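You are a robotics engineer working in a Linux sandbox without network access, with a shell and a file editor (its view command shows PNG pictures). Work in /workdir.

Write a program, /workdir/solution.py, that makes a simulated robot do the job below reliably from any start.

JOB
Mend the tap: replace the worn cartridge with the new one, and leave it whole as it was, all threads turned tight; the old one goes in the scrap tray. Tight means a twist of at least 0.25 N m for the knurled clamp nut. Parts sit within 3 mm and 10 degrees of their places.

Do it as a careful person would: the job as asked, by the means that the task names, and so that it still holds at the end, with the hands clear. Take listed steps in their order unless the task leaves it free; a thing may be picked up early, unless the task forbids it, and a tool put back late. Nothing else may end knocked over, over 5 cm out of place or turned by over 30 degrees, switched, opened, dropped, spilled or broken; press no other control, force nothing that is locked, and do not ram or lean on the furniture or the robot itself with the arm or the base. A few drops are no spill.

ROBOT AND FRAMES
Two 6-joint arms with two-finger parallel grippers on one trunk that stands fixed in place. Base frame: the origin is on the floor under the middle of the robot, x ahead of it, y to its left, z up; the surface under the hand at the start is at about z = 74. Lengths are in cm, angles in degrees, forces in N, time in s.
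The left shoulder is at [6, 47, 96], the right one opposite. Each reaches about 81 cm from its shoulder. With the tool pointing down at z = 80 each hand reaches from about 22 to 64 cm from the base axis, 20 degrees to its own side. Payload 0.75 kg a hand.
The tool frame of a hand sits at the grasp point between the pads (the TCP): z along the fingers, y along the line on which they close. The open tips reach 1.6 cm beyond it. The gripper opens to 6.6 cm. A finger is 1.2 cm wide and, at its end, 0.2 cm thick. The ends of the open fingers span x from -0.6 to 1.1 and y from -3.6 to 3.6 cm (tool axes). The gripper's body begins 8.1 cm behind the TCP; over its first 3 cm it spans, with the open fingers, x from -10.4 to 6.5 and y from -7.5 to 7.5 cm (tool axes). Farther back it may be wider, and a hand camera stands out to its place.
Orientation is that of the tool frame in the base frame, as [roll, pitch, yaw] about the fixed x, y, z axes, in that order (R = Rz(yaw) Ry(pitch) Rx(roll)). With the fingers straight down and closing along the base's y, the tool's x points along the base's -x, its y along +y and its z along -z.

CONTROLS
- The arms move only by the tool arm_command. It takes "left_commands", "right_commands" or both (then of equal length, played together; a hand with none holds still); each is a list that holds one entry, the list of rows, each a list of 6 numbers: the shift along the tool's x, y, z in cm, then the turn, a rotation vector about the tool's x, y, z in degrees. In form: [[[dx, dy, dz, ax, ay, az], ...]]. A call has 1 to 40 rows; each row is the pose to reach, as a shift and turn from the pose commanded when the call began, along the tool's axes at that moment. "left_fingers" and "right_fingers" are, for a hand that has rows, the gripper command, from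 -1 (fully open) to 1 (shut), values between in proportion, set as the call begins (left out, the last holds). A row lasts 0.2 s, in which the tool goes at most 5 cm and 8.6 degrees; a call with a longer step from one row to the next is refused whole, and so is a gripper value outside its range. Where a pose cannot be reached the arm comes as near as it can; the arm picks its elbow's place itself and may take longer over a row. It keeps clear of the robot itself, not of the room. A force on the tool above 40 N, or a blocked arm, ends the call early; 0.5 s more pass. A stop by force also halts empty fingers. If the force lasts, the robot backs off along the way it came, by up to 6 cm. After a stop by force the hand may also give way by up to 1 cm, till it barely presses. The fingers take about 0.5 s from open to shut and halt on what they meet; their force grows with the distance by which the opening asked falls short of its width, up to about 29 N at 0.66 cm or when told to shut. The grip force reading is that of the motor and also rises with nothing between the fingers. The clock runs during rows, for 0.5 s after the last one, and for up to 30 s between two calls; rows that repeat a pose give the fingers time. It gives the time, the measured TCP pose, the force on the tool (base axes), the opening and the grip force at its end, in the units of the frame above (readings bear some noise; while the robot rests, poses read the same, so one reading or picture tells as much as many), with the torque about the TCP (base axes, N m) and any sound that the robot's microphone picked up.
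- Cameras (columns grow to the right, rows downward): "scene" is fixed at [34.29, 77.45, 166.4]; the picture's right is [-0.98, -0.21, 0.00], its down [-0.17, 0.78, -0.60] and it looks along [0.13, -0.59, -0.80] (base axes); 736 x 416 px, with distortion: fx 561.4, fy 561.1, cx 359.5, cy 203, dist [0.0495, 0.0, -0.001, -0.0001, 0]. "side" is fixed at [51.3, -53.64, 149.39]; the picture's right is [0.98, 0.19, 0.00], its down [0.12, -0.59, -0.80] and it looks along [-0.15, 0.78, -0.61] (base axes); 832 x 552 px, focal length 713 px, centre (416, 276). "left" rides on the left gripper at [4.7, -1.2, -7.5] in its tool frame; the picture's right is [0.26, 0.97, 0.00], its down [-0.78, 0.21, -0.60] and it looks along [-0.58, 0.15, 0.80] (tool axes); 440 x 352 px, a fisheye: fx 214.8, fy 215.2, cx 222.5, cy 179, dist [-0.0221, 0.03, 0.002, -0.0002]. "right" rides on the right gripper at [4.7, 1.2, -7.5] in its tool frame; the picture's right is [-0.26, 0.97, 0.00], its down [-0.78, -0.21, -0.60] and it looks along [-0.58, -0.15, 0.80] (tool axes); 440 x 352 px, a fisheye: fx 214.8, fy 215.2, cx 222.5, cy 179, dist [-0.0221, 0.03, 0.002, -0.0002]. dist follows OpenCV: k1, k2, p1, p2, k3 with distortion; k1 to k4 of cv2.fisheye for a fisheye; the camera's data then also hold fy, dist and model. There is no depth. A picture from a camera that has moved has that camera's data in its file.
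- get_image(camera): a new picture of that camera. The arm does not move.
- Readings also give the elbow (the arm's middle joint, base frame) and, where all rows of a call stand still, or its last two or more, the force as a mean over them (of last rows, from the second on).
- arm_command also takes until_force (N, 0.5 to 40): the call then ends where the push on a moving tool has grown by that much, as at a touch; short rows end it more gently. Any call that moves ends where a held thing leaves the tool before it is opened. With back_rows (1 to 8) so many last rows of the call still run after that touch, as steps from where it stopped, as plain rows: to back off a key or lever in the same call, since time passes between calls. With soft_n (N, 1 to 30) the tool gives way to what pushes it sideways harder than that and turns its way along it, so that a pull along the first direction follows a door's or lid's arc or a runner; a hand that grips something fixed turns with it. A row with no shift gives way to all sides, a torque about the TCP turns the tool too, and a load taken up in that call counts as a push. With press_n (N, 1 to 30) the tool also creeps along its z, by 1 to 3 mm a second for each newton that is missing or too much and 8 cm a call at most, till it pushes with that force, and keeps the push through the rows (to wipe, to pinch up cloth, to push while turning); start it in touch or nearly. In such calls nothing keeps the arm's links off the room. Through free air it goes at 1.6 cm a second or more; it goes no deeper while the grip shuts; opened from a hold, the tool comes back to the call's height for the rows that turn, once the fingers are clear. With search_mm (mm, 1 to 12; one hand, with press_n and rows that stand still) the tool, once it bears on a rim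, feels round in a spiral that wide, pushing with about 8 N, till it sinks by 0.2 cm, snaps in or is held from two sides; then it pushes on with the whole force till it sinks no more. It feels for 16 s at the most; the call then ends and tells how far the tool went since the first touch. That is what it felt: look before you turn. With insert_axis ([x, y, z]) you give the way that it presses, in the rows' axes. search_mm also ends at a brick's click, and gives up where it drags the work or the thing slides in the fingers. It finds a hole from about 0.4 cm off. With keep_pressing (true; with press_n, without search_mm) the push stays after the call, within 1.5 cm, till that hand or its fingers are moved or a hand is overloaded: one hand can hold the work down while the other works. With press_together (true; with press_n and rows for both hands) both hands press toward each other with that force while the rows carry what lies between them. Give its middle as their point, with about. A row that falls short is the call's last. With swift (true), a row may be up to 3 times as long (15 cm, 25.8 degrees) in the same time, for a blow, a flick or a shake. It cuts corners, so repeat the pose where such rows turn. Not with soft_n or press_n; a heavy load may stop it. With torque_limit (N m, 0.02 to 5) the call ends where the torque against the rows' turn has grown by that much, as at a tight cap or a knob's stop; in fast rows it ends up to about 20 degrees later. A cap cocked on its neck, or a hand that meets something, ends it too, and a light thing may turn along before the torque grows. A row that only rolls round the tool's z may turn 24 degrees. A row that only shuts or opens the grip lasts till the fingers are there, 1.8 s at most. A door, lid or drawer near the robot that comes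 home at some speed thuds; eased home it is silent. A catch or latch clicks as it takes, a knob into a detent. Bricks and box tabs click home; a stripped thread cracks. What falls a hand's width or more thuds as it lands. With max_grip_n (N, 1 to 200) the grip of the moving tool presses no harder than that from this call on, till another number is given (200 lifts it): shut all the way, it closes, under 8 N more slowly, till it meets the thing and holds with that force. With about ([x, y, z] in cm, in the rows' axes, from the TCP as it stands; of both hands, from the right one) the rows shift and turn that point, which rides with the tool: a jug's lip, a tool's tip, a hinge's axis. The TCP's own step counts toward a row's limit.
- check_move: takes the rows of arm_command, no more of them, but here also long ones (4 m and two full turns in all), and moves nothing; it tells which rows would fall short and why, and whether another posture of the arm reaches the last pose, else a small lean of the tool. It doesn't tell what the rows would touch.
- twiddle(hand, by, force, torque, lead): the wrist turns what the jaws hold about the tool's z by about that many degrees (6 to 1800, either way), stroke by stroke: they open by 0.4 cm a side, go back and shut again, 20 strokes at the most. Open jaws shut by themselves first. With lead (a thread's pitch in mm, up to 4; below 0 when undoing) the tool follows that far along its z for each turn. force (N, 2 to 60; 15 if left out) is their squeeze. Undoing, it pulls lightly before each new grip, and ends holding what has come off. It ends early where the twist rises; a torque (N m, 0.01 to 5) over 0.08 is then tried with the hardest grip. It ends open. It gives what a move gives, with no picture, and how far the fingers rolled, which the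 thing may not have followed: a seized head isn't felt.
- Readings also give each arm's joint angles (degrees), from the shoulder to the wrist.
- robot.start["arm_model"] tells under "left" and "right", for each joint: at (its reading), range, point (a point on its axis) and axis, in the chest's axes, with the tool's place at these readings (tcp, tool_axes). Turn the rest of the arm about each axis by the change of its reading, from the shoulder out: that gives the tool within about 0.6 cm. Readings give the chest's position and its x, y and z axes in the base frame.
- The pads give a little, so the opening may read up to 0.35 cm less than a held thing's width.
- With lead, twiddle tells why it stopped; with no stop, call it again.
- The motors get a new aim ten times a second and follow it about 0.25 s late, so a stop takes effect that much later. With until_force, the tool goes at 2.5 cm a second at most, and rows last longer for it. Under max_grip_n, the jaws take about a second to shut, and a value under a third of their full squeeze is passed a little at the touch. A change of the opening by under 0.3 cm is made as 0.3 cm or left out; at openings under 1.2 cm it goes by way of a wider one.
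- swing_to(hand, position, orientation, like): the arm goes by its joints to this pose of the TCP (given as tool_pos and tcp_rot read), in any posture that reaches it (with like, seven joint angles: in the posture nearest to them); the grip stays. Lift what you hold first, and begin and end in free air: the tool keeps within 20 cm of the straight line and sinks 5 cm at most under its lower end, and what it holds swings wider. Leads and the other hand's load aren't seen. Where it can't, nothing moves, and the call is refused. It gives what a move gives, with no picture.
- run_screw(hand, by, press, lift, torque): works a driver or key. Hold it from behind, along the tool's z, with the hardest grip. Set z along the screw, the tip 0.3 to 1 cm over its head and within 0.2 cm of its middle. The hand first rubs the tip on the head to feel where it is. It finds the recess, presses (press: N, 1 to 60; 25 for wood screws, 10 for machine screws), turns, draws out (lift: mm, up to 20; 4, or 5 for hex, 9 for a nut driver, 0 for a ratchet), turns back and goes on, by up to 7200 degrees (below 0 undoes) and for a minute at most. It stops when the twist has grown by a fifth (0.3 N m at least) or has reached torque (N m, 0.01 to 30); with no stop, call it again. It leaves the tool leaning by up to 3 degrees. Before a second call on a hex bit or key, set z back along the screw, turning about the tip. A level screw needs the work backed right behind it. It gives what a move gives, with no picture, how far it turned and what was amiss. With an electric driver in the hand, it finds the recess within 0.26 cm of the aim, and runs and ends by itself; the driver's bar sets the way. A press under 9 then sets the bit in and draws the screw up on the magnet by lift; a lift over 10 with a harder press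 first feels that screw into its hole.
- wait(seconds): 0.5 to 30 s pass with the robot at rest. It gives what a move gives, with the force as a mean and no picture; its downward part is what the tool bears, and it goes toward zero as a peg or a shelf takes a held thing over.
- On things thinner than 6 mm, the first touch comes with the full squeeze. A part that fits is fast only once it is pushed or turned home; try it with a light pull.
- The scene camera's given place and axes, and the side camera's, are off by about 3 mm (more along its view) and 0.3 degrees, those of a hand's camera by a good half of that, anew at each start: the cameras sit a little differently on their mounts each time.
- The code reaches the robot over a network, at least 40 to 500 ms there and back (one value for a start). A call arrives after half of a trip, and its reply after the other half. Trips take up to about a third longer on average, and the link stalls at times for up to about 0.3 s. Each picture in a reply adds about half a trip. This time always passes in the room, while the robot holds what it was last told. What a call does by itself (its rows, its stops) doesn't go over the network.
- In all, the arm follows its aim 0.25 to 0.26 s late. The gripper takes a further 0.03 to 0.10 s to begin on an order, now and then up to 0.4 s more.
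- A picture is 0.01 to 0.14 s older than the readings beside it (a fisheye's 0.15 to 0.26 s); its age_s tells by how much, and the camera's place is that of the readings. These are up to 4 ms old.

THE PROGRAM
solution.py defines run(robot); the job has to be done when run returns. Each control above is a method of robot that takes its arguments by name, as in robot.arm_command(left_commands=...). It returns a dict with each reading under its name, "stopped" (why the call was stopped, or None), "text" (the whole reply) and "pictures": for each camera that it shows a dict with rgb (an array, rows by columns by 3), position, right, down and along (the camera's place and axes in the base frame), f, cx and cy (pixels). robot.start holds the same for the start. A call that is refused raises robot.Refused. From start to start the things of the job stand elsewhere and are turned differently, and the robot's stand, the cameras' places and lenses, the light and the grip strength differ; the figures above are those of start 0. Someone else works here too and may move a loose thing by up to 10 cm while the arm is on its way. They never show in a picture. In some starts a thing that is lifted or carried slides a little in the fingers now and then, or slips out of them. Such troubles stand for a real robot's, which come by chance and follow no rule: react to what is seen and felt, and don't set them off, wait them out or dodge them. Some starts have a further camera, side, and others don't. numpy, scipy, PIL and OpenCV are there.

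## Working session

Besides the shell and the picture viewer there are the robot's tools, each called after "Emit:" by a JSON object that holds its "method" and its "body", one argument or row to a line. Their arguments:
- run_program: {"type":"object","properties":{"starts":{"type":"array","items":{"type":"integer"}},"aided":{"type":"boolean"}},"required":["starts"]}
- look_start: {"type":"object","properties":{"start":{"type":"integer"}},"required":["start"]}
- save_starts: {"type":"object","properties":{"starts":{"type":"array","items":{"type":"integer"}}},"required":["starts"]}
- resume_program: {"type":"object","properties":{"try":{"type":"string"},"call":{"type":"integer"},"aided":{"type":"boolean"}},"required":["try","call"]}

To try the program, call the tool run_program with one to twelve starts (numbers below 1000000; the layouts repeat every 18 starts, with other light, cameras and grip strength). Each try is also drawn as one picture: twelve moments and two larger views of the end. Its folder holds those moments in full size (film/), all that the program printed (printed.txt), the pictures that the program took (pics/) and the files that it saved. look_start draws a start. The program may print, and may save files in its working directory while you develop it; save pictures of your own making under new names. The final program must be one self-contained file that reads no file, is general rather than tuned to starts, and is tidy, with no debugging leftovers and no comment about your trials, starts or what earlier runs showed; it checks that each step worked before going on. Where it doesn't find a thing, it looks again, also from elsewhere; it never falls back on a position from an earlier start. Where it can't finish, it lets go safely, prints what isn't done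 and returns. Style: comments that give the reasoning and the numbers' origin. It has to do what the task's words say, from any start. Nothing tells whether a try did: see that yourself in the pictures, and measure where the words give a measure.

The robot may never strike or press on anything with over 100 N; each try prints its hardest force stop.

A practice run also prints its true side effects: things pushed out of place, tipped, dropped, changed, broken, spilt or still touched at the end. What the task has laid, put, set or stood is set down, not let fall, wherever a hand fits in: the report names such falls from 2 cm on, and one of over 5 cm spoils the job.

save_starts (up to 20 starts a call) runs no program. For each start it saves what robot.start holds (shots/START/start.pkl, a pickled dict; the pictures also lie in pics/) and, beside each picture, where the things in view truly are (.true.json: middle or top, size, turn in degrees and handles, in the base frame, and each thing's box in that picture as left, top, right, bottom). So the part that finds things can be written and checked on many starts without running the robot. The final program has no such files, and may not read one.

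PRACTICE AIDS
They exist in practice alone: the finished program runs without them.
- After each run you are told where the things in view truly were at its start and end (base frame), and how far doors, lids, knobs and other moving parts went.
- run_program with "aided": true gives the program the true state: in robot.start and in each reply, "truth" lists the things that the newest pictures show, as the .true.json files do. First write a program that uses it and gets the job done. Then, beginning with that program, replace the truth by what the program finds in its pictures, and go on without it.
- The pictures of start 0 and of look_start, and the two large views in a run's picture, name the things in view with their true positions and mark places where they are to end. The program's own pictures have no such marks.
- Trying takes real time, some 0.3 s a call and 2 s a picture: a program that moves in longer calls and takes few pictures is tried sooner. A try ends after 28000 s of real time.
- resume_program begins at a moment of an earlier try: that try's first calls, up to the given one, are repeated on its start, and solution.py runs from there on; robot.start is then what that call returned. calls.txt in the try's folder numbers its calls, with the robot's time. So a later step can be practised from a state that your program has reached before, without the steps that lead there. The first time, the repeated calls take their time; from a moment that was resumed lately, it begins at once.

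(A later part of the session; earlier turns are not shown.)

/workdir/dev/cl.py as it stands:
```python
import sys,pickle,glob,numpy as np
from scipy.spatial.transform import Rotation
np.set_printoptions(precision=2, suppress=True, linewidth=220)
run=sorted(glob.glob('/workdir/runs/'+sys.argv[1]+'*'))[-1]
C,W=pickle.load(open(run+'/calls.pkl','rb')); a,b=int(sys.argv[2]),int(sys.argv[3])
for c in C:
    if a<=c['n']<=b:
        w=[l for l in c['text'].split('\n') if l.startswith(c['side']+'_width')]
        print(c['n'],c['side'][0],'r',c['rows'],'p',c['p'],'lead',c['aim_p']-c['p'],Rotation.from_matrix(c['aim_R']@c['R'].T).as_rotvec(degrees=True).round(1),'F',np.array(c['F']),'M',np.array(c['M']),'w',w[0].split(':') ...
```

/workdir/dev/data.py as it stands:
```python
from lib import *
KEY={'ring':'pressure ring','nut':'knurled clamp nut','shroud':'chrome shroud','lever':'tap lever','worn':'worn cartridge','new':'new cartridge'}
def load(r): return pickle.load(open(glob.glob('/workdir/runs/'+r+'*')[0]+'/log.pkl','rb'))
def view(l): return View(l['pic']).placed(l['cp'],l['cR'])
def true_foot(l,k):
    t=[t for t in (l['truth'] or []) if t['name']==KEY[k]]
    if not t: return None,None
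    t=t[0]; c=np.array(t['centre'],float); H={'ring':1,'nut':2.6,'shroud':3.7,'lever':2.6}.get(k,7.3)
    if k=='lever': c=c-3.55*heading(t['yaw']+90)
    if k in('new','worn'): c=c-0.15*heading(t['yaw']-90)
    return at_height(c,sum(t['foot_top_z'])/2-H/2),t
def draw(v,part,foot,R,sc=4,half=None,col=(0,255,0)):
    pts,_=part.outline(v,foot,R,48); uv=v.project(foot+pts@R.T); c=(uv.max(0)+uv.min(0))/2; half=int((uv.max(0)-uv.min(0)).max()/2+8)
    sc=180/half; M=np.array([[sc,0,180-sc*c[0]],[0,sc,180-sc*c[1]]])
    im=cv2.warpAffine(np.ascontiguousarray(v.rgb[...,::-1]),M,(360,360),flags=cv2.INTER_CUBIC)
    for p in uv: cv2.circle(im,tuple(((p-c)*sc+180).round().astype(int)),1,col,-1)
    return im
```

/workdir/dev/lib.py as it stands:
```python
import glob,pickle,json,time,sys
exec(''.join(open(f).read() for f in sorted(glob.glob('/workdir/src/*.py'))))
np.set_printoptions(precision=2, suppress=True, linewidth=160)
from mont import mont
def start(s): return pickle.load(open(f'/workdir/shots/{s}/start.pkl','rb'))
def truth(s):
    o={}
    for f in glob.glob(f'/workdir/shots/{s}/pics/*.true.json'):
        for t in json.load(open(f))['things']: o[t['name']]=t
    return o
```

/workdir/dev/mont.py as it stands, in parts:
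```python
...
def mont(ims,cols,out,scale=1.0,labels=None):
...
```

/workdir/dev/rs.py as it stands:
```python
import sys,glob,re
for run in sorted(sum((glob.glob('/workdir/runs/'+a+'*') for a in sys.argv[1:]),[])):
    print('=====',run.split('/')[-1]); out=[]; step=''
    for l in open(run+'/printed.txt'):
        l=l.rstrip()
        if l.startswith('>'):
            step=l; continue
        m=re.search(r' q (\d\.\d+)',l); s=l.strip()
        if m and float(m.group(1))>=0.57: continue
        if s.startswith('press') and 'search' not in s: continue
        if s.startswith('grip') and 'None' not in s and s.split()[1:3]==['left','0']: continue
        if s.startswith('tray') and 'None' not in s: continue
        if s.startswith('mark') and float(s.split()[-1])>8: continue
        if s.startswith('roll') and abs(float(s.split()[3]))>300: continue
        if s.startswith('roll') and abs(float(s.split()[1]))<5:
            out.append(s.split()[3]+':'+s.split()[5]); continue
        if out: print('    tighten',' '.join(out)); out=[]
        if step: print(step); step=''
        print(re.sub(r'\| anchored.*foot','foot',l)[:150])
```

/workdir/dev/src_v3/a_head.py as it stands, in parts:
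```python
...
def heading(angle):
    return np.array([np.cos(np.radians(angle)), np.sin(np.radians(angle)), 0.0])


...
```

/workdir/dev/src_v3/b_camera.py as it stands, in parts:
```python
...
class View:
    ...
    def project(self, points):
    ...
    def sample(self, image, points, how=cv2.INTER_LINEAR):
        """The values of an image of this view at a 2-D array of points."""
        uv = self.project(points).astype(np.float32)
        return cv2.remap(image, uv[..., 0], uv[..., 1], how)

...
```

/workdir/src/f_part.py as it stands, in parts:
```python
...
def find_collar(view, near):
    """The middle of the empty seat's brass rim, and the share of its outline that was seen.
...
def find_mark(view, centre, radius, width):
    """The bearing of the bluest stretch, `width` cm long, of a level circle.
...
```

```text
    fit 49 lever q 0.78 [48.39 15.73 94.93] d [ 0.03  0.05 -0.02] tilt 2.5 yaw -1.0 T [52.4, 15.5] y-91 t2 z94.7
    press 4   4s d [ 0.18  0.02 -1.48] F [ 3.4 -2.5  1.7] | anchored d [ 0.    0.   -0.02] F [ 4.6 -4.  -1.2] foot [48.61 15.18 89.71] w 4.08
    press 15  {'soft_n': 3} 4s d [ 0.06  0.   -0.8 ] F [ 0.2  0.  16. ] | anchored d [-0.05  0.02  0.05] F [ 0.9 -1.2  2.3] foot [48.66 15.18 88.96] w 4.08
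    press 30  {'soft_n': 3} 4s d [ 0.13  0.01 -0.43] F [-3.1  2.  32.4] | anchored d [-0.08 -0.02  0.03] F [ 1.7 -1.   1.6] foot [48.77 15.18 88.56] w 4.08
> check_seat lever n 363 t 766 wall 1027
    fit 50 lever q 0.86 [48.54 15.21 88.66] d [0.06 0.05 0.1 ] tilt 0.8 yaw 0.4 T [52.6, 15.0] y-89 t0 z88.9
The tap is mended, and the worn cartridge is in the scrap tray.
> leave n 365 t 768 wall 1030
wall 1037 {'swing_to': (25, 46), 'get_image': (52, 56), 'arm_command': (289, 879)}

start 35: the program ran to its end; ended at 873 s after 415 calls; force stops 0; side effects: none; picture: runs/027_start35/film.png
truly, at the start (base frame, cm): new cartridge middle [34.9, -3.4, 77.6], turned 121.0 degrees; chrome shroud middle [49.0, 15.0, 87.0], turned -90.0 degrees; tap lever middle [52.6, 15.0, 90.2], turned -90.0 degrees; mixer scrap top [53.8, -3.5, 74.4], turned -82.0 degrees; scrap tray middle [53.8, -3.5, 75.2], turned -82.0 degrees
truly, at the end (base frame, cm): new cartridge middle [48.9, 15.0, 86.9], turned -90.0 degrees; chrome shroud middle [49.0, 15.0, 87.0], turned -92.0 degrees; tap lever middle [52.6, 14.9, 90.2], turned -91.0 degrees; worn cartridge middle [54.0, -3.1, 78.0], turned 141.0 degrees; mixer scrap top [53.8, -3.5, 74.4], turned -82.0 degrees
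5] tilt 0.3 yaw -61.2 T [44.1, 42.0] y-153 t0 z74.0
    fit 50 shroud q 0.82 [44.15 41.63 74.07] d [ 0.01 -0.1   0.02] tilt 0.3 yaw -61.2 T [44.1, 42.0] y-153 t0 z74.0
    grip left 0 calls 8 w 5.49 j6 -2 held [0.37 0.05 2.6 ] F [1.7 0.4 6.7]
> put_on shroud n 370 t 786 wall 1084
    fit 51 shroud q 0.71 [49.25 15.52 93.84] d [-0.02 -0.05  0.08] tilt 4.1 yaw 5.3 T [49.2, 15.5] y-86 t4 z93.6
    fit 51 shroud q 0.81 [49.22 15.49 93.88] d [-0.04 -0.09  0.12] tilt 4.1 yaw 5.3 T [49.2, 15.5] y-86 t4 z93.6
    press 4   4s d [ 0.13 -0.09 -3.28] F [-1.6  0.9 13.5] | anchored d [-0.02  0.02  0.03] F [ 4.8 -3.9  4.1] foot [49.01 14.95 85.28] w 5.49
    press 15  {'soft_n': 3} 4s d [ 0.01  0.01 -0.06] F [-2.8  3.3 15.7] | anchored d [-0.06  0.02  0.06] F [ 0.  -0.9  3.2] foot [48.99 14.96 85.28] w 5.49
    press 30  {'soft_n': 3} 4s d [ 0.03  0.05 -1.09] F [-5.4  4.5 28.5] | anchored d [-0.03  0.01  0.05] F [ 7.8 -5.8  4. ] foot [49.   15.01 84.24] w 5.49
> check_seat shroud n 385 t 816 wall 1137
    fit 52 shroud q 0.73 [48.94 14.99 85.15] d [ 0.   -0.01  0.91] tilt 0.6 yaw -0.5 T [49.0, 15.0] y-92 t0 z85.1
> pick_up lever n 387 t 818 wall 1140
    fit 53 lever q 0.71 [39.74 33.4  73.96] d [-0.01 -0.03 -0.04] tilt 0.2 yaw -4.9 T [43.2, 33.3] y-95 t0 z74.0
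    fit 54 lever q 0.89 [39.83 33.48 73.94] d [ 0.08  0.08 -0.01] tilt 0.0 yaw -5.2 T [43.2, 33.3] y-95 t0 z74.0
    grip left 0 calls 6 w 4.06 j6 14 held [0.18 0.02 2.17] F [-2.4  0.3  3.6]
> put_on lever n 398 t 837 wall 1161
    fit 55 lever q 0.77 [49.09 15.62 95.02] d [ 0.19 -0.01  0.1 ] tilt 0.3 yaw 4.3 T [52.7, 15.9] y-85 t2 z95.0
    fit 55 lever q 0.89 [49.16 15.67 94.99] d [0.26 0.04 0.06] tilt 1.8 yaw 4.3 T [52.7, 15.9] y-85 t2 z95.0
    press 4   4s d [ 0.13  0.17 -2.03] F [ 1.4 -1.   9.6] | anchored d [-0.03  0.03  0.05] F [ 2.  -0.8  2.8] foot [49.03 15.05 89.06] w 4.06
    press 15  {'soft_n': 3} 4s d [ 0.02 -0.01 -0.1 ] F [-0.3  1.6 15.3] | anchored d [-0.04  0.03  0.09] F [ 0.5 -0.8  3.8] foot [49.04 15.05 89.05] w 4.06
    press 30  {'soft_n': 3} 4s d [ 0.14  0.01 -0.82] F [-4.3  2.4 30. ] | anchored d [-0.03  0.01  0.05] F [ 4.8 -3.1  4.3] foot [49.23 15.09 88.29] w 4.09
> check_seat lever n 412 t 864 wall 1212
    fit 56 lever q 0.88 [49.   15.11 88.64] d [0.06 0.11 0.35] tilt 0.8 yaw -0.6 T [52.6, 14.9] y-91 t0 z88.9
The tap is mended, and the worn cartridge is in the scrap tray.
> leave n 414 t 866 wall 1215
wall 1221 {'get_image': (58, 62), 'arm_command': (324, 1036), 'swing_to': (33, 61)}
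```

```bash
cd /workdir; grep -n "shroud" runs/027_start20/printed.txt | cut -c1-170 | head -24; echo; grep -n -A3 "shroud" runs/027_start32/printed.txt | cut -c1-170 | sed -n '8,60p'
```

```text
13:> take_off shroud n 37 t 80 wall 107
14:    fit 8 shroud q 0.75 [48.76 25.96 85.16] d [-0.01  0.06  0.06] tilt 0.6 yaw -0.0 T [49.0, 25.0] y-90 t0 z85.1
17:> stand_aside shroud n 49 t 103 wall 137
18:    fit 9 shroud q 0.74 [38.7  52.18 93.45] d [0.07 0.03 0.03] tilt 3.0 yaw -54.9 T [39.0, 51.4] y-145 t3 z93.3
19:    fit 9 shroud q 0.77 [38.64 52.16 93.52] d [0.01 0.01 0.1 ] tilt 2.5 yaw -54.9 T [39.0, 51.4] y-145 t3 z93.3
20:> set_down shroud n 52 t 109 wall 150
23:    fit 10 shroud q 0.73 [36.4  51.39 74.07] d [ 0.1  -0.53  0.07] tilt 0.4 yaw -55.3 T [36.6, 50.6] y-150 t0 z74.0
137:> pick_up shroud n 318 t 677 wall 952
138:    fit 44 shroud q 0.80 [36.4  51.34 74.06] d [ 0.01 -0.05  0.06] tilt 0.4 yaw -55.3 T [36.6, 50.6] y-150 t0 z74.0
140:something was in the way to the shroud; trying again
141:> recover shroud n 325 t 693 wall 968
142:> pick_up shroud n 327 t 696 wall 971
143:    fit 45 shroud q 0.77 [36.73 50.04 74.07] d [ 0.33 -1.3   0.07] tilt 0.5 yaw -55.3 T [36.9, 49.2] y-149 t0 z74.0
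144:    fit 46 shroud q 0.25 [36.93 50.13 74.08] d [0.2  0.1  0.01] tilt 0.3 yaw -55.3 T [36.7, 48.9] y-151 t21 z73.7
146:the shroud is not between the fingers; trying again
147:> recover shroud n 335 t 705 wall 985
148:> pick_up shroud n 337 t 708 wall 990
149:    fit 47 shroud q 0.86 [36.3  50.12 74.08] d [-0.44  0.08  0.08] tilt 0.5 yaw -55.3 T [36.5, 49.3] y-150 t0 z74.0
151:something was in the way to the shroud; trying again
152:> recover shroud n 342 t 715 wall 999
153:> pick_up shroud n 344 t 718 wall 1003
154:    fit 48 shroud q 0.76 [36.72 49.94 74.07] d [ 0.42 -0.17  0.07] tilt 0.4 yaw -55.3 T [36.9, 49.1] y-150 t0 z74.0
156:something was in the way to the shroud; trying again
157:> recover shroud n 349 t 725 wall 1012

20:> set_down shroud n 53 t 104 wall 139
21-    press 3   5s d [ 0.03  0.   -1.92] F [0.4 0.7 3.8] | anchored d [0. 0. 0.] F [ 0.6 -0.7  1.2] foot [40.05 47.83 74.2 ] w 5.48
22:    fit 10 shroud q 0.69 [40.09 47.88 74.04] d [0.04 0.05 0.04] tilt 0.3 yaw -55.8 T [40.4, 48.3] y-145 t0 z74.0
23-> take_off clamp nut n 59 t 117 wall 158
24-    fit 11 clamp nu q 0.83 [48.64 19.81 85.49] d [-0.   -0.01 -0.01] tilt 0.2 yaw -0.0 T [49.0, 20.0] y-90 t0 z85.5
25-    roll 320.0 -> 319.4 Mz -0.09 p [48.62 19.8  87.58] F [-1.7  0.7  2.6] w 4.92
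--
124:> pick_up shroud n 299 t 594 wall 808
125:    fit 41 shroud q 0.67 [40.09 47.91 74.04] d [-0.    0.03  0.04] tilt 0.4 yaw -55.8 T [40.4, 48.3] y-145 t0 z74.0
126-    grip left 0 calls 5 w 6.6 j6 2 held None F [3.6 3.  1.6]
127:something was in the way to the shroud; trying again
128:> recover shroud n 308 t 611 wall 830
129:> pick_up shroud n 310 t 613 wall 833
130:    fit 42 shroud q 0.30 [41.19 48.98 73.98] d [ 1.1   1.07 -0.02] tilt 0.2 yaw -55.8 T [40.0, 56.1] y140 t180 z74.0
131:    fit 42 shroud q 0.45 [39.65 55.83 74.  ] d [-0.44  7.92 -0.  ] tilt 0.1 yaw -55.8 T [40.0, 56.1] y140 t180 z74.0
132:> seek shroud n 312 t 614 wall 837
133:    fit 43 shroud q 0.66 [39.69 55.83 74.  ] d [-4.4   7.81 -0.  ] tilt 0.1 yaw -55.8 T [40.0, 56.1] y140 t180 z74.0
134:    fit 44 shroud q 0.50 [39.49 55.62 74.02] d [-0.2  -0.21  0.02] tilt 0.2 yaw -55.8 T [40.0, 56.1] y140 t180 z74.0
135:    fit 45 shroud q 0.38 [39.5  55.41 74.04] d [ 0.01 -0.21  0.02] tilt 0.3 yaw -55.8 T [39.0, 57.7] y-167 t90 z73.2
136-    grip left 0 calls 5 w 6.6 j6 3 held None F [-2.1 -0.2  1.7]
137:the shroud is not between the fingers; trying again
138:> recover shroud n 322 t 630 wall 855
139:> pick_up shroud n 324 t 633 wall 858
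140:    fit 46 shroud q 0.37 [40.07 54.44 74.  ] d [ 0.58 -1.17 -0.  ] tilt 0.1 yaw -55.8 T [39.1, 57.9] y-166 t90 z73.1
141:    fit 46 shroud q 0.38 [38.55 58.   74.01] d [-0.94  2.39  0.01] tilt 0.1 yaw -55.8 T [39.1, 57.9] y-166 t90 z73.1
142:> seek shroud n 326 t 634 wall 862
143:    fit 47 shroud q 0.52 [39.54 58.74 74.  ] d [-3.82  2.13  0.  ] tilt 0.0 yaw -55.8 T [39.1, 57.9] y-166 t90 z73.1
144:    fit 48 shroud q 0.48 [38.15 57.42 73.99] d [-1.39 -1.32 -0.01] tilt 0.1 yaw -55.8 T [39.1, 57.9] y-166 t90 z73.1
145:    fit 48 shroud q 0.44 [39.16 58.31 74.  ] d [-0.38 -0.43  0.  ] tilt 0.0 yaw -55.8 T [39.1, 57.9] y-166 t90 z73.1
146:> seek shroud n 331 t 643 wall 872
147:    fit 49 shroud q 0.49 [39.29 58.28 74.  ] d [-4.03 -1.78  0.  ] tilt 0.0 yaw -55.8 T [39.1, 57.9] y-166 t90 z73.1
148:    fit 50 shroud q 0.50 [37.45 57.96 74.01] d [ 5.92 -2.66  0.01] tilt 0.2 yaw -55.8 T [39.1, 57.9] y-166 t90 z73.1
149:    fit 51 shroud q 0.51 [40.29 38.41 74.  ] d [-3.24 -6.06 -0.  ] tilt 0.0 yaw -55.8 T [39.1, 57.9] y-166 t90 z73.1
150:    fit 52 shroud q 0.44 [40.28 38.3  74.  ] d [-0.01 -0.12  0.  ] tilt 0.0 yaw -55.8 T [39.1, 57.9] y-166 t90 z73.1
151:    fit 52 shroud q 0.42 [40.28 38.29 74.  ] d [-0.02 -0.12  0.  ] tilt 0.0 yaw -55.8 T [39.1, 57.9] y-166 t90 z73.1
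152:> seek shroud n 340 t 659 wall 893
153:    fit 53 shroud q 0.52 [40.16 38.54 74.  ] d [-4.01  1.09  0.  ] tilt 0.1 yaw -55.8 T [39.1, 57.9] y-166 t90 z73.1
154:    fit 54 shroud q 0.39 [40.47 38.04 74.  ] d [ 0.31 -0.5   0.  ] tilt 0.1 yaw -55.8 T [39.1, 57.9] y-166 t90 z73.1
155:    fit 54 shroud q 0.40 [39.46 38.58 73.99] d [-0.7   0.05 -0.01] tilt 0.1 yaw -55.8 T [39.1, 57.9] y-166 t90 z73.1
156:> seek shroud n 344 t 667 wall 903
157:    fit 55 shroud q 0.51 [40.27 38.46 74.01] d [-3.78  0.89  0.01] tilt 0.0 yaw -55.8 T [39.1, 57.9] y-166 t90 z73.1
158:    fit 56 shroud q 0.38 [39.55 38.6  73.99] d [-0.72  0.14 -0.01] tilt 0.0 yaw -55.8 T [39.1, 57.9] y-166 t90 z73.1
159:    fit 56 shroud q 0.39 [40.3  38.12 74.  ] d [ 0.03 -0.35 -0.  ] tilt 0.0 yaw -55.8 T [39.1, 57.9] y-166 t90 z73.1
160:> seek shroud n 348 t 674 wall 913
161:    fit 57 shroud q 0.47 [40.57 37.97 74.  ] d [-3.58  0.47  0.  ] tilt 0.0 yaw -55.8 T [39.1, 57.9] y-166 t90 z73.1
162:    fit 58 shroud q 0.53 [38.39 38.44 74.01] d [6.38 1.41 0.01] tilt 0.1 yaw -55.8 T [39.1, 57.9] y-166 t90 z73.1
163:    fit 59 shroud q 0.38 [39.94 38.42 74.01] d [ 1.55 -0.02  0.01] tilt 0.0 yaw -55.8 T [39.1, 57.9] y-166 t90 z73.1
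164:    fit 59 shroud q 0.43 [47.59 41.32 74.  ] d [9.2  2.88 0.  ] tilt 0.1 yaw -55.8 T [39.1, 57.9] y-166 t90 z73.1
165:> seek shroud n 355 t 687 wall 928
166:    fit 60 shroud q 0.58 [40.23 38.39 74.  ] d [-2.02  0.97 -0.  ] tilt 0.0 yaw -55.8 T [39.1, 57.9] y-166 t90 z73.1
167:Stopped: the shroud could not be picked up.  Not done: fitting the shroud, fitting the lever.
168-> leave n 357 t 691 wall 933
169-wall 936 {'get_image': (63, 56), 'swing_to': (19, 29), 'arm_command': (276, 795)}
```

```bash
cd /workdir/dev && cat > t24.py <<'E'
from data import *
ims=[]
for l in load('027_start30'):
    if l['tag'].startswith('read_notch'):
        v=view(l); tap=np.array([49.4,24.75,74]); m,s=find_collar(v,tap); im=np.ascontiguousarray(v.rgb[...,::-1]); im=cv2.resize(im,None,fx=2,fy=2)
        for a in range(0,360,10): cv2.circle(im,tuple((v.project(m+2.07*heading(a))*2).astype(int)),1,(0,255,0),-1)
        print(m,s,l['score'],l['p'],v.p); ims.append(im)
mont(ims,3,'/workdir/v/a.png',0.7)
E
python3 t24.py; grep -n "fit\|look" ../runs/027_start30/printed.txt | head -20 | cut -c1-160
```

```text
[49.44 24.75 86.5 ] 0.93082416 0.8997290272269411 [53.59 23.48 92.13] [48.44 24.7  99.69]
[49.42 24.71 86.5 ] 0.9458753 0.9080423415535218 [53.34 23.72 93.46] [ 48.35  24.85 101.14]
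[49.44 24.77 86.5 ] 0.9401985 0.8928993693857277 [53.62 23.74 91.82] [48.46 24.94 99.37]
4:    fit 6 lever q 0.76 [49.42 24.81 88.82] d [ 0.02  0.06 -0.08] tilt 0.4 yaw 0.1 T [52.6, 25.0] y-90 t0 z88.9
8:    fit 7 lever q 0.81 [45.03 41.69 93.31] d [-0.01  0.02  0.  ] tilt 0.3 yaw -0.4 T [48.2, 42.0] y-90 t1 z93.3
9:    fit 7 lever q 0.85 [45.05 41.72 93.29] d [ 0.01  0.05 -0.02] tilt 1.0 yaw -0.4 T [48.2, 42.0] y-90 t1 z93.3
12:    fit 8 lever q 0.71 [42.16 42.31 73.96] d [ 0.06  0.28 -0.04] tilt 0.2 yaw 1.0 T [45.3, 42.7] y-90 t0 z74.0
14:    fit 9 shroud q 0.73 [49.4  24.77 85.03] d [ 0.    0.02 -0.07] tilt 0.6 yaw 0.0 T [49.0, 25.0] y-90 t0 z85.1
18:    fit 10 shroud q 0.69 [39.2  49.81 93.11] d [-0.02  0.02 -0.05] tilt 0.6 yaw -56.7 T [38.7, 50.2] y-147 t1 z93.0
19:    fit 10 shroud q 0.73 [38.99 49.73 93.27] d [-0.23 -0.06  0.11] tilt 0.2 yaw -56.7 T [38.7, 50.2] y-147 t1 z93.0
23:    fit 11 shroud q 0.66 [36.25 50.48 74.05] d [-0.02  0.44  0.05] tilt 0.3 yaw -57.1 T [35.8, 50.9] y-146 t0 z74.0
25:    fit 12 clamp nu q 0.73 [49.4  24.73 85.49] d [-0.   -0.03 -0.01] tilt 0.0 yaw -0.0 T [49.0, 25.0] y-90 t0 z85.5
34:    fit 14 clamp nu q 0.96 [38.7  32.67 93.66] d [-0.05  0.06  0.03] tilt 0.3 yaw -156.5 T [38.2, 32.9] y-104 t0 z93.6
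35:    fit 14 clamp nu q 0.96 [38.68 32.69 93.68] d [-0.06  0.08  0.04] tilt 0.4 yaw -156.5 T [38.2, 32.9] y-104 t0 z93.6
38:    fit 15 clamp nu q 0.97 [36.37 34.16 74.  ] d [0.17 0.22 0.  ] tilt 0.1 yaw -156.4 T [35.8, 34.5] y-102 t0 z74.0
40:    fit 16 pressure q 0.76 [49.29 24.73 86.65] d [-0.11 -0.01  0.05] tilt 0.3 yaw -0.0 T [48.9, 25.0] y-89 t1 z86.6
44:    fit 17 pressure q 0.71 [49.   52.16 93.8 ] d [-0.02  0.03 -0.05] tilt 1.5 yaw -55.4 T [48.6, 52.6] y-145 t2 z93.8
45:    fit 17 pressure q 0.80 [49.03 52.17 93.77] d [ 0.01  0.04 -0.08] tilt 3.5 yaw -55.4 T [48.6, 52.6] y-145 t2 z93.8
48:    fit 18 pressure q 0.89 [46.09 52.16 73.99] d [-0.06  0.09 -0.01] tilt 0.1 yaw -55.8 T [45.6, 52.7] y-144 t0 z74.0
51:    fit 19 worn car q 0.81 [49.31 24.75 83.43] d [-0.09  0.01  0.13] tilt 0.7 yaw 0.0 T [48.8, 25.0] y-90 t1 z83.3
56:    fit 20 worn car q 0.54 [43.86  8.25 91.22] d [-0.11 -0.01  0.03] tilt 2.4 yaw -109.4 T [43.6, 8.5] y161 t4 z91.0
57:    fit 20 worn car q 0.67 [43.93  8.12 91.24] d [-0.04 -0.14  0.06] tilt 2.8 yaw -109.4 T [43.6, 8.5] y161 t4 z91.0
60:    fit 21 worn car q 0.79 [42.08  9.98 74.01] d [-0.06  0.11  0.01] tilt 0.3 yaw -108.6 T [41.6, 10.2] y164 t0 z74.0
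```

View /workdir/v/a.png

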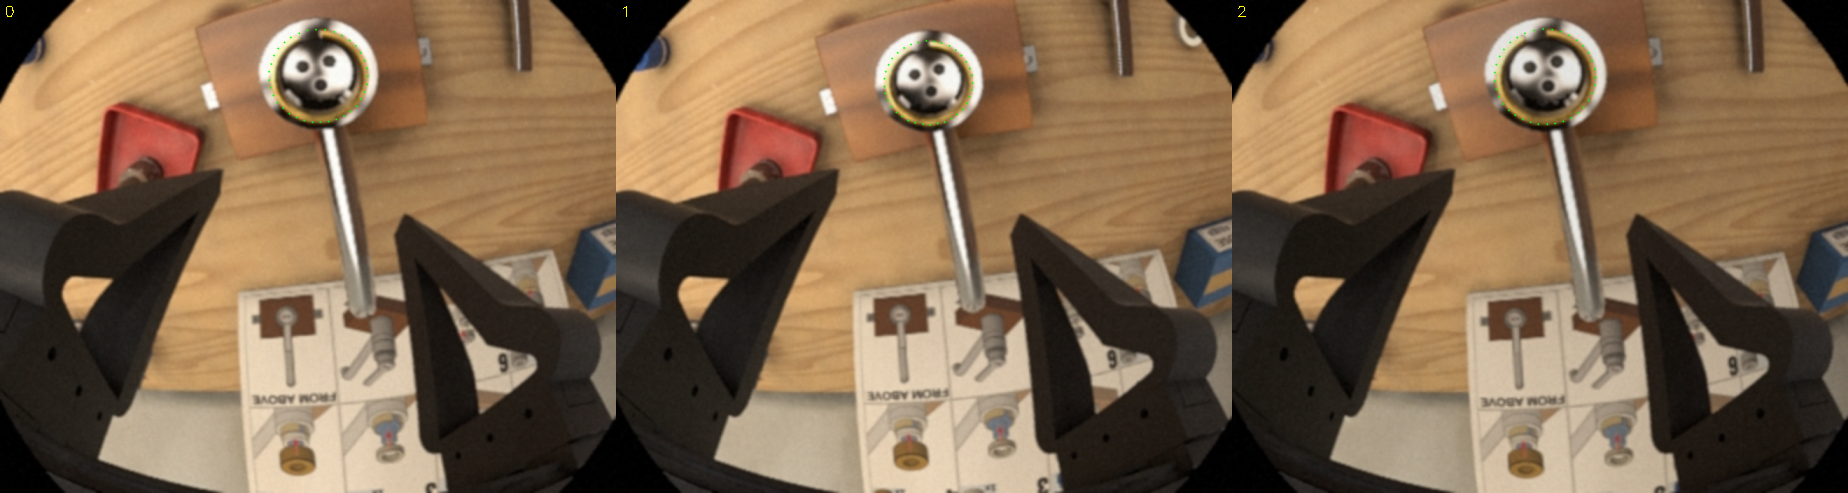

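```bash
cd /workdir/dev && cat > t24.py <<'E'
from data import *
import os
ims=[]
runs=[os.path.basename(r) for r in sorted(glob.glob('/workdir/runs/02[4-7]*'))]
for r in runs:
  for l in load(r):
    if l['tag'].startswith('read_notch'):
        v=view(l); tap=[f for k in load(r) for f in k.get('fits',[]) if f[0]=='Nut'][0][7]; m,s=find_collar(v,tap)
        a=np.arange(90,270.,0.5); P=m+np.array([[rr*heading(x) for x in a] for rr in np.arange(1.5,2.5,0.02)])
        im=np.ascontiguousarray(v.sample(v.rgb,P,cv2.INTER_CUBIC)[...,::-1]); cv2.putText(im,'%s %.1f %.1f'%(r[4:],*find_mark(v,m,1.94,.9)),(2,10),0,0.35,(0,0,255),1); ims.append(im)
while len(ims)%3: ims.append(ims[0]*0)
cv2.imwrite('/workdir/v/a.png',cv2.resize(np.vstack([np.hstack(ims[i:i+3]) for i in range(0,len(ims),3)]),None,fx=1.5,fy=1.5))
E
python3 t24.py; python3 cl.py 027_start20 318 326;  python3 cl.py 027_start32 299 309
```

```text
319 l r 4 p [48.91 24.63 97.33] lead [0.08 0.15 0.94] [ 0.2 -0.4 -0.9] F [ 2.2 -0.8 -2.4] M [-0.02 -0.05 -0.02] w  6.59  
320 l r 20 p [36.58 49.81 95.95] lead [0.14 0.64 0.69] [ 1.6  0.7 -0.6] F [ 5.3  0.6 -0.1] M [ 0.04  0.   -0.01] w  6.59  
321 l r 10 p [37.11 49.61 83.24] lead [-0.2   0.87 -0.03] [ 1.1  1.6 -1. ] F [ 0.7 -0.1  1. ] M [ 0.    0.18 -0.03] w  6.59  
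323 l r 4 p [37.49 49.72 79.53] lead [-0.42  0.95 -0.25] [ 1.3  1.8 -1.3] F [-3.3 -0.5 19.2] M [0.53 0.49 0.14] w  6.59  
324 l r 2 p [37.29 51.18 79.28] lead [-0.88  0.42 -0.8 ] [ 0.7  3.4 -1.1] F [-4.9  5.  26.8] M [0.87 0.35 0.03] w  6.59  
325 l r 3 p [37.71 50.26 78.99] lead [-0.19  0.95  0.74] [ 1.7  0.6 -0.9] F [ 5.2  0.8 -2.9] M [-0.07  0.13  0.04] w  6.59  
326 l r 2 p [37.7  50.25 79.  ] lead [-0.18  0.96  0.73] [ 1.6  0.7 -0.9] F [ 4.2  0.3 -2.6] M [-0.06  0.14  0.03] w  6.59 {'left_fingers': -1.0} 
300 l r 4 p [48.98 20.22 97.22] lead [-0.07  0.06  0.93] [ 0.1  0.1 -1.5] F [ 2.9 -1.1 -1.7] M [-0.05 -0.12  0.01] w  6.6  
301 l r 20 p [40.1  47.66 95.7 ] lead [0.61 0.54 0.83] [ 1.5  1.  -1.6] F [4.9 0.1 0.2] M [ 0.04  0.07 -0.03] w  6.6  
302 l r 10 p [40.81 47.38 83.09] lead [ 0.12  0.83 -0.01] [ 1.6  1.9 -1.4] F [1.6 0.  1.1] M [ 0.05  0.09 -0.03] w  6.6  
304 l r 4 p [40.77 47.32 79.45] lead [ 0.1   1.01 -0.18] [ 1.4  1.8 -1.7] F [-4.7 -0.7 16.8] M [0.53 0.23 0.06] w  6.6  
305 l r 2 p [40.65 48.58 78.23] lead [0.05 0.76 0.24] [ 1.4  1.8 -1.8] F [-1.8 -0.6  1.9] M [ 0.06  0.04 -0.04] w  6.6  
306 l r 2 p [40.69 48.24 77.46] lead [-0.04  0.84  0.21] [ 1.5  1.7 -1.9] F [-0.7  0.4  3. ] M [ 0.07  0.12 -0.02] w  6.6  
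307 l r 2 p [40.93 48.29 77.24] lead [-0.37  0.88 -0.37] [ 1.5  2.3 -2.6] F [-3.3  1.1 18.6] M [0.53 0.37 0.11] w  6.6  
308 l r 2 p [41.33 47.83 77.36] lead [-0.11  0.47  0.44] [ 1.5  1.2 -2.2] F [3.6 3.  1.6] M [ 0.19  0.14 -0.03] w  6.6  
309 l r 2 p [41.33 47.81 77.36] lead [-0.11  0.49  0.44] [ 1.6  1.3 -2.2] F [3.1 1.6 2.1] M [ 0.18  0.13 -0.06] w  6.6 {'left_fingers': -1.0} 
```

View /workdir/v/a.png

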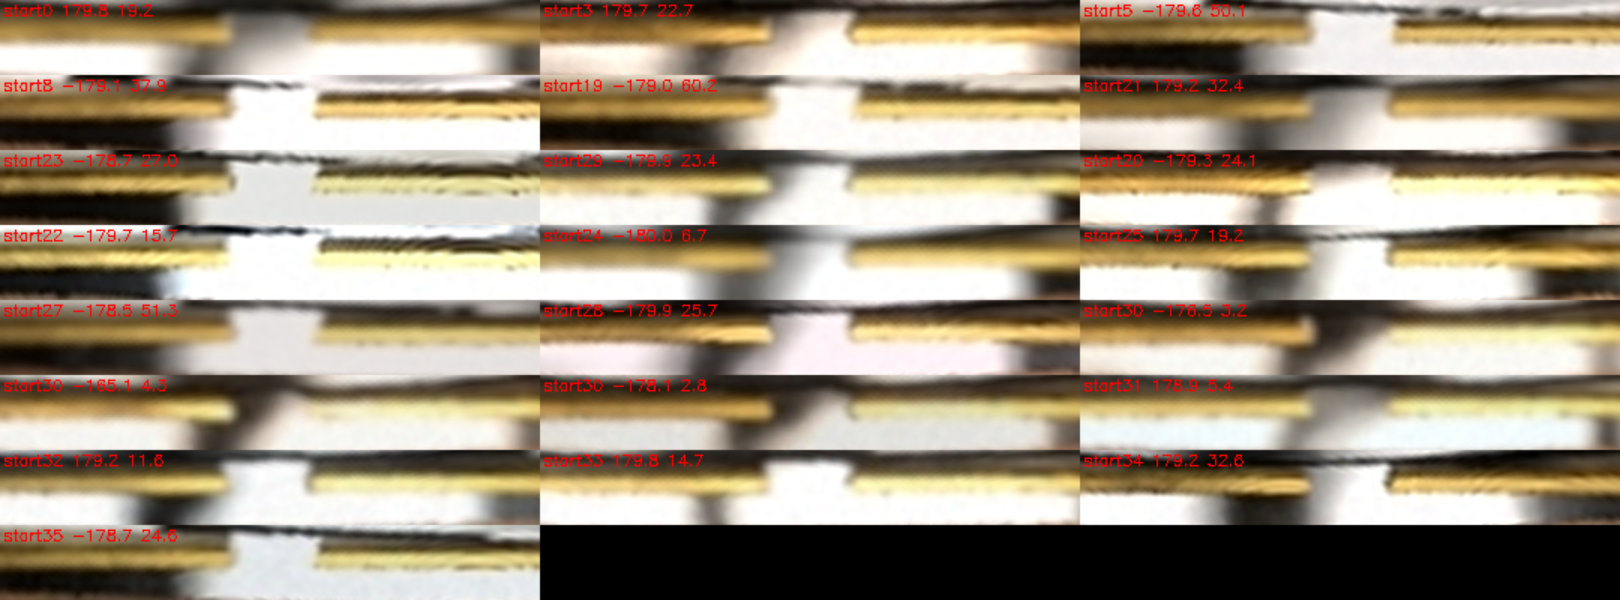

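```bash
cd /workdir/dev && python3 rs.py 027_start22 027_start24 027_start25 027_start27 027_start28 027_start31 027_start33 027_start34 027_start35 | grep -v "^    look\|      look" | cut -c1-135
```

```text
===== 027_start22
> take_off pressure ring n 110 t 216 wall 324
    grip left 0 calls 6 w 4.15 j6 90 held None F [ 5.1 -4.1  5.3]
the pressure ring was not gripped; trying again
> pick_up worn cartridge n 165 t 310 wall 450
    grip right 15 calls 8 w 2.05 j6 2 held [1.34 0.02 5.17] F [-1.5 -4.1  1.7]
> pick_up new cartridge n 195 t 376 wall 526
    grip left 15 calls 7 w 2.05 j6 0 held [1.27 0.   5.28] F [-0.5  1.7  5.3]
> screw_on n 302 t 547 wall 776
   STOP 330 stopped in row 14 (left hand): the torque grew by the amount asked
    roll -319.8 -> -172.0 Mz -0.15 p [49.53 14.88 87.25] F [-1.5  2.8  0.4] w 4.9
    tighten -0.1:0.3 0.0:0.54
> check_seat lever n 395 t 710 wall 1037
The tap is mended, and the worn cartridge is in the scrap tray.
> leave n 397 t 712 wall 1040
wall 1046 {'get_image': (55, 49), 'swing_to': (29, 43), 'arm_command': (314, 889)}
===== 027_start24
> stand_aside worn cartridge n 142 t 275 wall 392
    fit 19 worn car q 0.54 [35.88  1.67 91.  ] d [-0.06 -0.07 -0.08] tilt 1.4 yaw -119.6 T [35.7, 1.6] y152 t2 z91.0
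> pick_up worn cartridge n 150 t 293 wall 420
    grip right 0 calls 7 w 2.07 j6 2 held [ 0.19 -0.    5.12] F [-3.5 -5.7  0.2]
    tray None T [45.3, -6.5] y-152 t0 z74.0
> read_notch n 176 t 354 wall 496
    mark -179.9 clarity 6.8
> pick_up new cartridge n 181 t 370 wall 512
    fit 27 new cart q 0.55 [54.49  5.04 74.03] d [-0.12  0.01  0.02] tilt 0.2 yaw 0.0 T [54.3, 4.8] y-84 t0 z74.0
    grip left 25 calls 8 w 2.07 j6 3 held [2.18 0.02 4.84] F [ 1.9 -1.7  3.7]
> put_on new cartridge n 222 t 432 wall 591
   STOP 232 stopped in row 2 (left hand): it sank and bears again, or is held from two sides
    press 7  {'search_mm': 4} 7s d [ 0.06  0.06 -2.04] F [ 2.7 -1.6  5.5] foot [49.01 25.24 84.13] w 2.07
> put_on pressure ring n 252 t 484 wall 667
   STOP 263 stopped in row 2 (left hand): it sank and bears again, or is held from two sides
    press 7  {'search_mm': 4} 6s d [-0.04  0.   -2.15] F [ 3.6 -0.8  5.3] foot [48.99 25.24 86.45] w 3.67
> screw_on n 292 t 550 wall 774
   STOP 317 stopped in row 15 (left hand): the torque grew by the amount asked
    roll -319.7 -> -191.7 Mz -0.13 p [48.9  25.44 87.11] F [-3.9  1.8  0.7] w 4.93
    tighten -1.2:0.13 -2.4:0.17 -2.3:0.18 -2.2:0.28 -1.8:0.33 -1.0:0.34 -1.6:0.37 -1.5:0.36 -1.3:0.4 -0.8:0.39 -1.2:0.42 -0.9:0.46 -0.9
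> check_seat lever n 394 t 720 wall 1062
The tap is mended, and the worn cartridge is in the scrap tray.
> leave n 396 t 722 wall 1065
wall 1070 {'swing_to': (29, 42), 'get_image': (55, 56), 'arm_command': (313, 915)}
===== 027_start25
> pick_up worn cartridge n 148 t 297 wall 438
    grip right 0 calls 7 w 2.05 j6 5 held [ 0.15 -0.02  5.07] F [-3.4 -6.3  2.4]
> pick_up new cartridge n 177 t 364 wall 518
    grip right 15 calls 8 w 2.05 j6 5 held [ 1.44 -0.03  5.24] F [-0.5  0.3  3.7]
> put_on new cartridge n 219 t 451 wall 625
   STOP 229 stopped in row 2 (left hand): it sank and bears again, or is held from two sides
    press 7  {'search_mm': 4} 13s d [-0.19  0.33 -1.7 ] F [ 1.9 -2.   3.1] foot [48.73 15.34 84.63] w 2.05
> pick_up pressure ring n 239 t 496 wall 703
> screw_on n 288 t 578 wall 825
   STOP 314 stopped in row 13 (left hand): the torque grew by the amount asked
    roll -319.5 -> -151.7 Mz -0.02 p [48.7  15.36 87.07] F [ 4.6 -3.6  4.2] w 4.92
    tighten -2.1:0.05 -3.0:0.03 -2.5:0.14 -2.4:0.18 -2.0:0.27 -1.5:0.34 -1.4:0.38 -1.0:0.38 -1.1:0.45 -0.8:0.48 -0.9:0.48 -0.9:0.47 -1.
> check_seat lever n 391 t 755 wall 1121
The tap is mended, and the worn cartridge is in the scrap tray.
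> leave n 393 t 756 wall 1124
wall 1130 {'swing_to': (27, 44), 'arm_command': (313, 972), 'get_image': (54, 49)}
===== 027_start27
> take_off pressure ring n 110 t 224 wall 328
    grip left 0 calls 6 w 4.16 j6 86 held None F [ 4.6 -4.   1.5]
the pressure ring was not gripped; trying again
> take_off pressure ring n 122 t 246 wall 351
    grip left 0 calls 6 w 3.99 j6 86 held None F [ 4.6 -4.2  0.7]
the pressure ring was not gripped; trying again
> stand_aside worn cartridge n 164 t 315 wall 442
    fit 21 worn car q 0.54 [37.82  1.39 91.17] d [ 0.01 -0.    0.1 ] tilt 2.4 yaw -107.9 T [37.4, 1.6] y162 t3 z91.0
> pick_up worn cartridge n 173 t 333 wall 470
    grip right 15 calls 8 w 2.06 j6 -5 held [1.36 0.04 4.97] F [ 0.  -1.2  3.2]
> pick_up new cartridge n 205 t 406 wall 554
    grip right 0 calls 8 w 2.06 j6 -4 held [0.27 0.04 5.16] F [ 0.4 -0.4  3.7]
> screw_on n 313 t 603 wall 820
   STOP 339 stopped in row 14 (left hand): the torque grew by the amount asked
    roll -319.7 -> -176.4 Mz -0.06 p [49.23 15.12 87.04] F [-2.3  2.1 -0.5] w 4.91
    tighten -1.6:0.09 -2.5:0.18 -2.1:0.22 -1.9:0.27 -1.5:0.34 -1.5:0.38 -0.9:0.42 -1.0:0.44 -0.8:0.48 -0.8:0.49 -0.9:0.55
> put_on shroud n 368 t 704 wall 976
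   STOP 379 stopped in row 2 (left hand): it sank and bears again, or is held from two sides
    press 7  {'search_mm': 4} 5s d [-0.09 -0.23 -2.3 ] F [-3.9  2.  -0.3] foot [49.27 14.9  85.66] w 5.46
> check_seat lever n 413 t 780 wall 1113
The tap is mended, and the worn cartridge is in the scrap tray.
> leave n 415 t 782 wall 1117
wall 1123 {'arm_command': (330, 957), 'get_image': (56, 53), 'swing_to': (30, 47)}
===== 027_start28
> set_down shroud n 53 t 104 wall 153
something was in the way of the shroud; trying again
> stand_aside shroud n 58 t 118 wall 175
    fit 10 shroud q 0.49 [32.61 34.69 93.26] d [-0.1 -0.1  0. ] tilt 0.6 yaw -77.7 T [33.3, 34.7] y-158 t1 z91.8
> pick_up worn cartridge n 157 t 334 wall 477
    grip right 0 calls 8 w 2.05 j6 -1 held [ 0.17 -0.01  4.91] F [-1.2 -2.7  2.4]
> pick_up new cartridge n 186 t 404 wall 559
    grip right 15 calls 7 w 2.05 j6 -1 held [ 1.09 -0.01  5.06] F [2.5 1.9 0.1]
   STOP 200 stopped in row 3 (right hand): the held thing left the tool
the new cartridge slipped; trying again
> pick_up new cartridge n 202 t 440 wall 598
    fit 30 new cart q 0.56 [53.82 -5.95 73.99] d [ 0.04 -0.07 -0.01] tilt 0.2 yaw 0.0 T [54.4, -6.1] y-123 t0 z74.0
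    grip right 15 calls 9 w 2.05 j6 -2 held [1.28 0.01 5.13] F [-3.8 -2.7  2.5]
> put_on pressure ring n 269 t 566 wall 766
    press 7  {'search_mm': 4} 20s d [ 0.24 -0.1  -2.23] F [-16.5   8.5  10.8] foot [48.36 15.31 86.06] w 3.7
> screw_on n 310 t 654 wall 906
   STOP 333 stopped in row 13 (left hand): the torque grew by the amount asked
    roll -319.3 -> -166.6 Mz -0.09 p [48.2  15.47 88.36] F [-2.   2.5  0.5] w 4.97
    tighten -0.9:0.21 -1.6:0.29 -1.2:0.36 -1.2:0.44 -1.1:0.45 -0.4:0.48 -1.2:0.43 -0.9:0.47 -1.7:0.42 -1.9:0.3 -1.9:0.28 -1.7:0.26 -1.6
> check_seat lever n 413 t 846 wall 1245
The tap is mended, and the worn cartridge is in the scrap tray.
> leave n 415 t 848 wall 1248
wall 1254 {'arm_command': (331, 1074), 'swing_to': (28, 49), 'get_image': (57, 61)}
===== 027_start31
> stand_aside worn cartridge n 137 t 262 wall 367
    fit 19 worn car q 0.52 [43.97  7.93 91.  ] d [ 0.03 -0.03 -0.09] tilt 1.3 yaw -108.6 T [44.0, 8.0] y162 t3 z91.0
> pick_up worn cartridge n 146 t 280 wall 394
    grip left 25 calls 7 w 2.05 j6 -6 held [2.32 0.01 4.97] F [-0.5 -0.4  3.4]
    fit 23 worn car q 0.55 [53.79  2.32 81.17] d [-0.02  0.02  0.18] tilt 0.8 yaw -106.0 T [54.0, 2.4] y166 t1 z81.1
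> read_notch n 168 t 313 wall 436
    mark 179.0 clarity 5.3
> screw_on n 255 t 450 wall 624
   STOP 280 stopped in row 15 (left hand): the torque grew by the amount asked
    roll -319.7 -> -189.5 Mz -0.17 p [48.93 24.92 87.14] F [0.4 0.6 2.6] w 4.89
    tighten 0.0:0.25 -0.3:0.54
> put_on shroud n 300 t 537 wall 754
   STOP 311 stopped in row 2 (left hand): it sank and bears again, or is held from two sides
    press 7  {'search_mm': 4} 10s d [-0.14 -0.19 -2.62] F [-2.7  1.6  2.3] foot [48.98 24.84 85.15] w 5.43
> pick_up lever n 319 t 575 wall 839
> check_seat lever n 345 t 615 wall 904
The tap is mended, and the worn cartridge is in the scrap tray.
> leave n 347 t 617 wall 907
wall 912 {'arm_command': (273, 782), 'get_image': (50, 42), 'swing_to': (25, 35)}
===== 027_start33
> stand_aside worn cartridge n 148 t 344 wall 456
    fit 20 worn car q 0.49 [42.61 14.   90.  ] d [ 0.05 -0.02  0.03] tilt 0.9 yaw -107.3 T [42.3, 14.6] y164 t2 z89.9
> pick_up worn cartridge n 156 t 363 wall 483
    grip left 25 calls 8 w 2.07 j6 -8 held [2.12 0.05 5.08] F [-0.6  1.1  3.5]
    fit 24 worn car q 0.56 [53.96  3.53 81.3 ] d [-0.13  0.1   0.04] tilt 1.6 yaw -105.0 T [53.7, 4.1] y164 t2 z81.1
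> put_on new cartridge n 200 t 452 wall 588
   STOP 214 stopped in row 12 (left hand): the force on the tool passed its limit at 40 N (the readings are from after the stop)
> pick_up pressure ring n 220 t 494 wall 654
> put_on pressure ring n 232 t 520 wall 682
    press 7  {'search_mm': 4} 20s d [-0.07  0.02 -1.69] F [-5.   3.8  9.3] foot [54.05 24.64 86.48] w 3.67
> pick_up clamp nut n 247 t 567 wall 767
> screw_on n 273 t 617 wall 835
   STOP 298 stopped in row 16 (left hand): the torque grew by the amount asked
    roll -319.7 -> -194.7 Mz -0.05 p [54.14 24.65 87.33] F [-4.3  2.4  4.7] w 4.93
    tighten -1.7:0.06 -2.5:0.13 -3.0:0.16 -1.9:0.21 -2.8:0.15 -1.8:0.27 -1.6:0.33 -1.4:0.38 -1.2:0.43 -0.8:0.42 -0.9:0.45 -0.7:0.45 -1.
> pick_up lever n 347 t 777 wall 1110
> check_seat lever n 373 t 829 wall 1187
The tap is mended, and the worn cartridge is in the scrap tray.
> leave n 375 t 831 wall 1191
wall 1197 {'arm_command': (298, 1023), 'swing_to': (27, 59), 'get_image': (51, 62)}
===== 027_start34
> take_off pressure ring n 104 t 237 wall 316
    grip left 0 calls 7 w 4.15 j6 91 held None F [ 4.2 -2.7  0.4]
the pressure ring was not gripped; trying again
> stand_aside worn cartridge n 151 t 330 wall 426
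    fit 21 worn car q 0.56 [31.91  7.73 90.14] d [-0.   -0.09 -0.02] tilt 1.4 yaw -110.2 T [32.4, 7.6] y160 t3 z89.9
> pick_up worn cartridge n 160 t 350 wall 454
    grip right 15 calls 7 w 2.07 j6 4 held [ 1.4  -0.03  5.07] F [1.1 2.  5. ]
> pick_up pressure ring n 224 t 491 wall 627
> screw_on n 274 t 584 wall 751
   STOP 300 stopped in row 14 (left hand): the torque grew by the amount asked
    roll -319.6 -> -179.4 Mz -0.18 p [48.44 15.42 87.09] F [-4.3  3.  -0.3] w 4.9
    tighten 0.0:0.26 -0.2:0.54
> check_seat lever n 363 t 766 wall 1027
The tap is mended, and the worn cartridge is in the scrap tray.
> leave n 365 t 768 wall 1030
wall 1037 {'swing_to': (25, 46), 'get_image': (52, 56), 'arm_command': (289, 879)}
===== 027_start35
> survey n 0 t 0 wall 0
    tray None T [53.8, -3.5] y-82 t0 z74.0
> pick_up worn cartridge n 155 t 332 wall 450
    grip right 25 calls 8 w 2.06 j6 2 held [2.16 0.03 4.83] F [-1.3 -2.6  2.9]
> put_on new cartridge n 203 t 438 wall 568
   STOP 214 stopped in row 2 (left hand): it sank and bears again, or is held from two sides
    press 7  {'search_mm': 4} 14s d [ 0.02  0.05 -2.13] F [ 3.9 -2.6  6.9] foot [49.12 15.04 84.27] w 2.06
> put_on pressure ring n 236 t 510 wall 671
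   STOP 247 stopped in row 2 (left hand): it sank and bears again, or is held from two sides
    press 7  {'search_mm': 4} 11s d [ 0.07  0.   -0.89] F [ 0.8 -0.9  3.8] foot [48.92 14.85 87.82] w 3.71
the pressure ring did not find its way in; trying again
> stand_aside pressure ring n 250 t 544 wall 731
    fit 35 pressure q 0.54 [56.39 39.24 94.81] d [-0.06 -0.01  0.02] tilt 1.4 yaw -60.3 T [56.6, 39.3] y-147 t20 z94.5
> put_on pressure ring n 269 t 577 wall 777
    press 7  {'search_mm': 4} 20s d [-0.17  0.04 -1.63] F [2.1 0.1 2.7] foot [48.86 15.05 86.34] w 3.71
> pick_up clamp nut n 284 t 620 wall 852
   STOP 295 stopped in row 5 (left hand): the held thing left the tool
the clamp nut slipped; trying again
> pick_up clamp nut n 297 t 644 wall 877
> put_on clamp nut n 308 t 658 wall 892
   STOP 319 stopped in row 2 (left hand): it sank and bears again, or is held from two sides
    press 7  {'search_mm': 4} 6s d [ 0.12  0.18 -0.57] F [ 5.7 -4.7  7.3] foot [49.06 15.05 86.01] w 4.87
> screw_on n 323 t 686 wall 945
   STOP 348 stopped in row 15 (left hand): the torque grew by the amount asked
    roll -319.6 -> -189.4 Mz -0.16 p [48.95 15.05 87.32] F [-0.9  0.1  0.1] w 4.97
    tighten 0.0:0.26 -1.1:0.47 -0.5:0.52
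> check_seat lever n 412 t 864 wall 1212
The tap is mended, and the worn cartridge is in the scrap tray.
> leave n 414 t 866 wall 1215
wall 1221 {'get_image': (58, 62), 'arm_command': (324, 1036), 'swing_to': (33, 61)}
```

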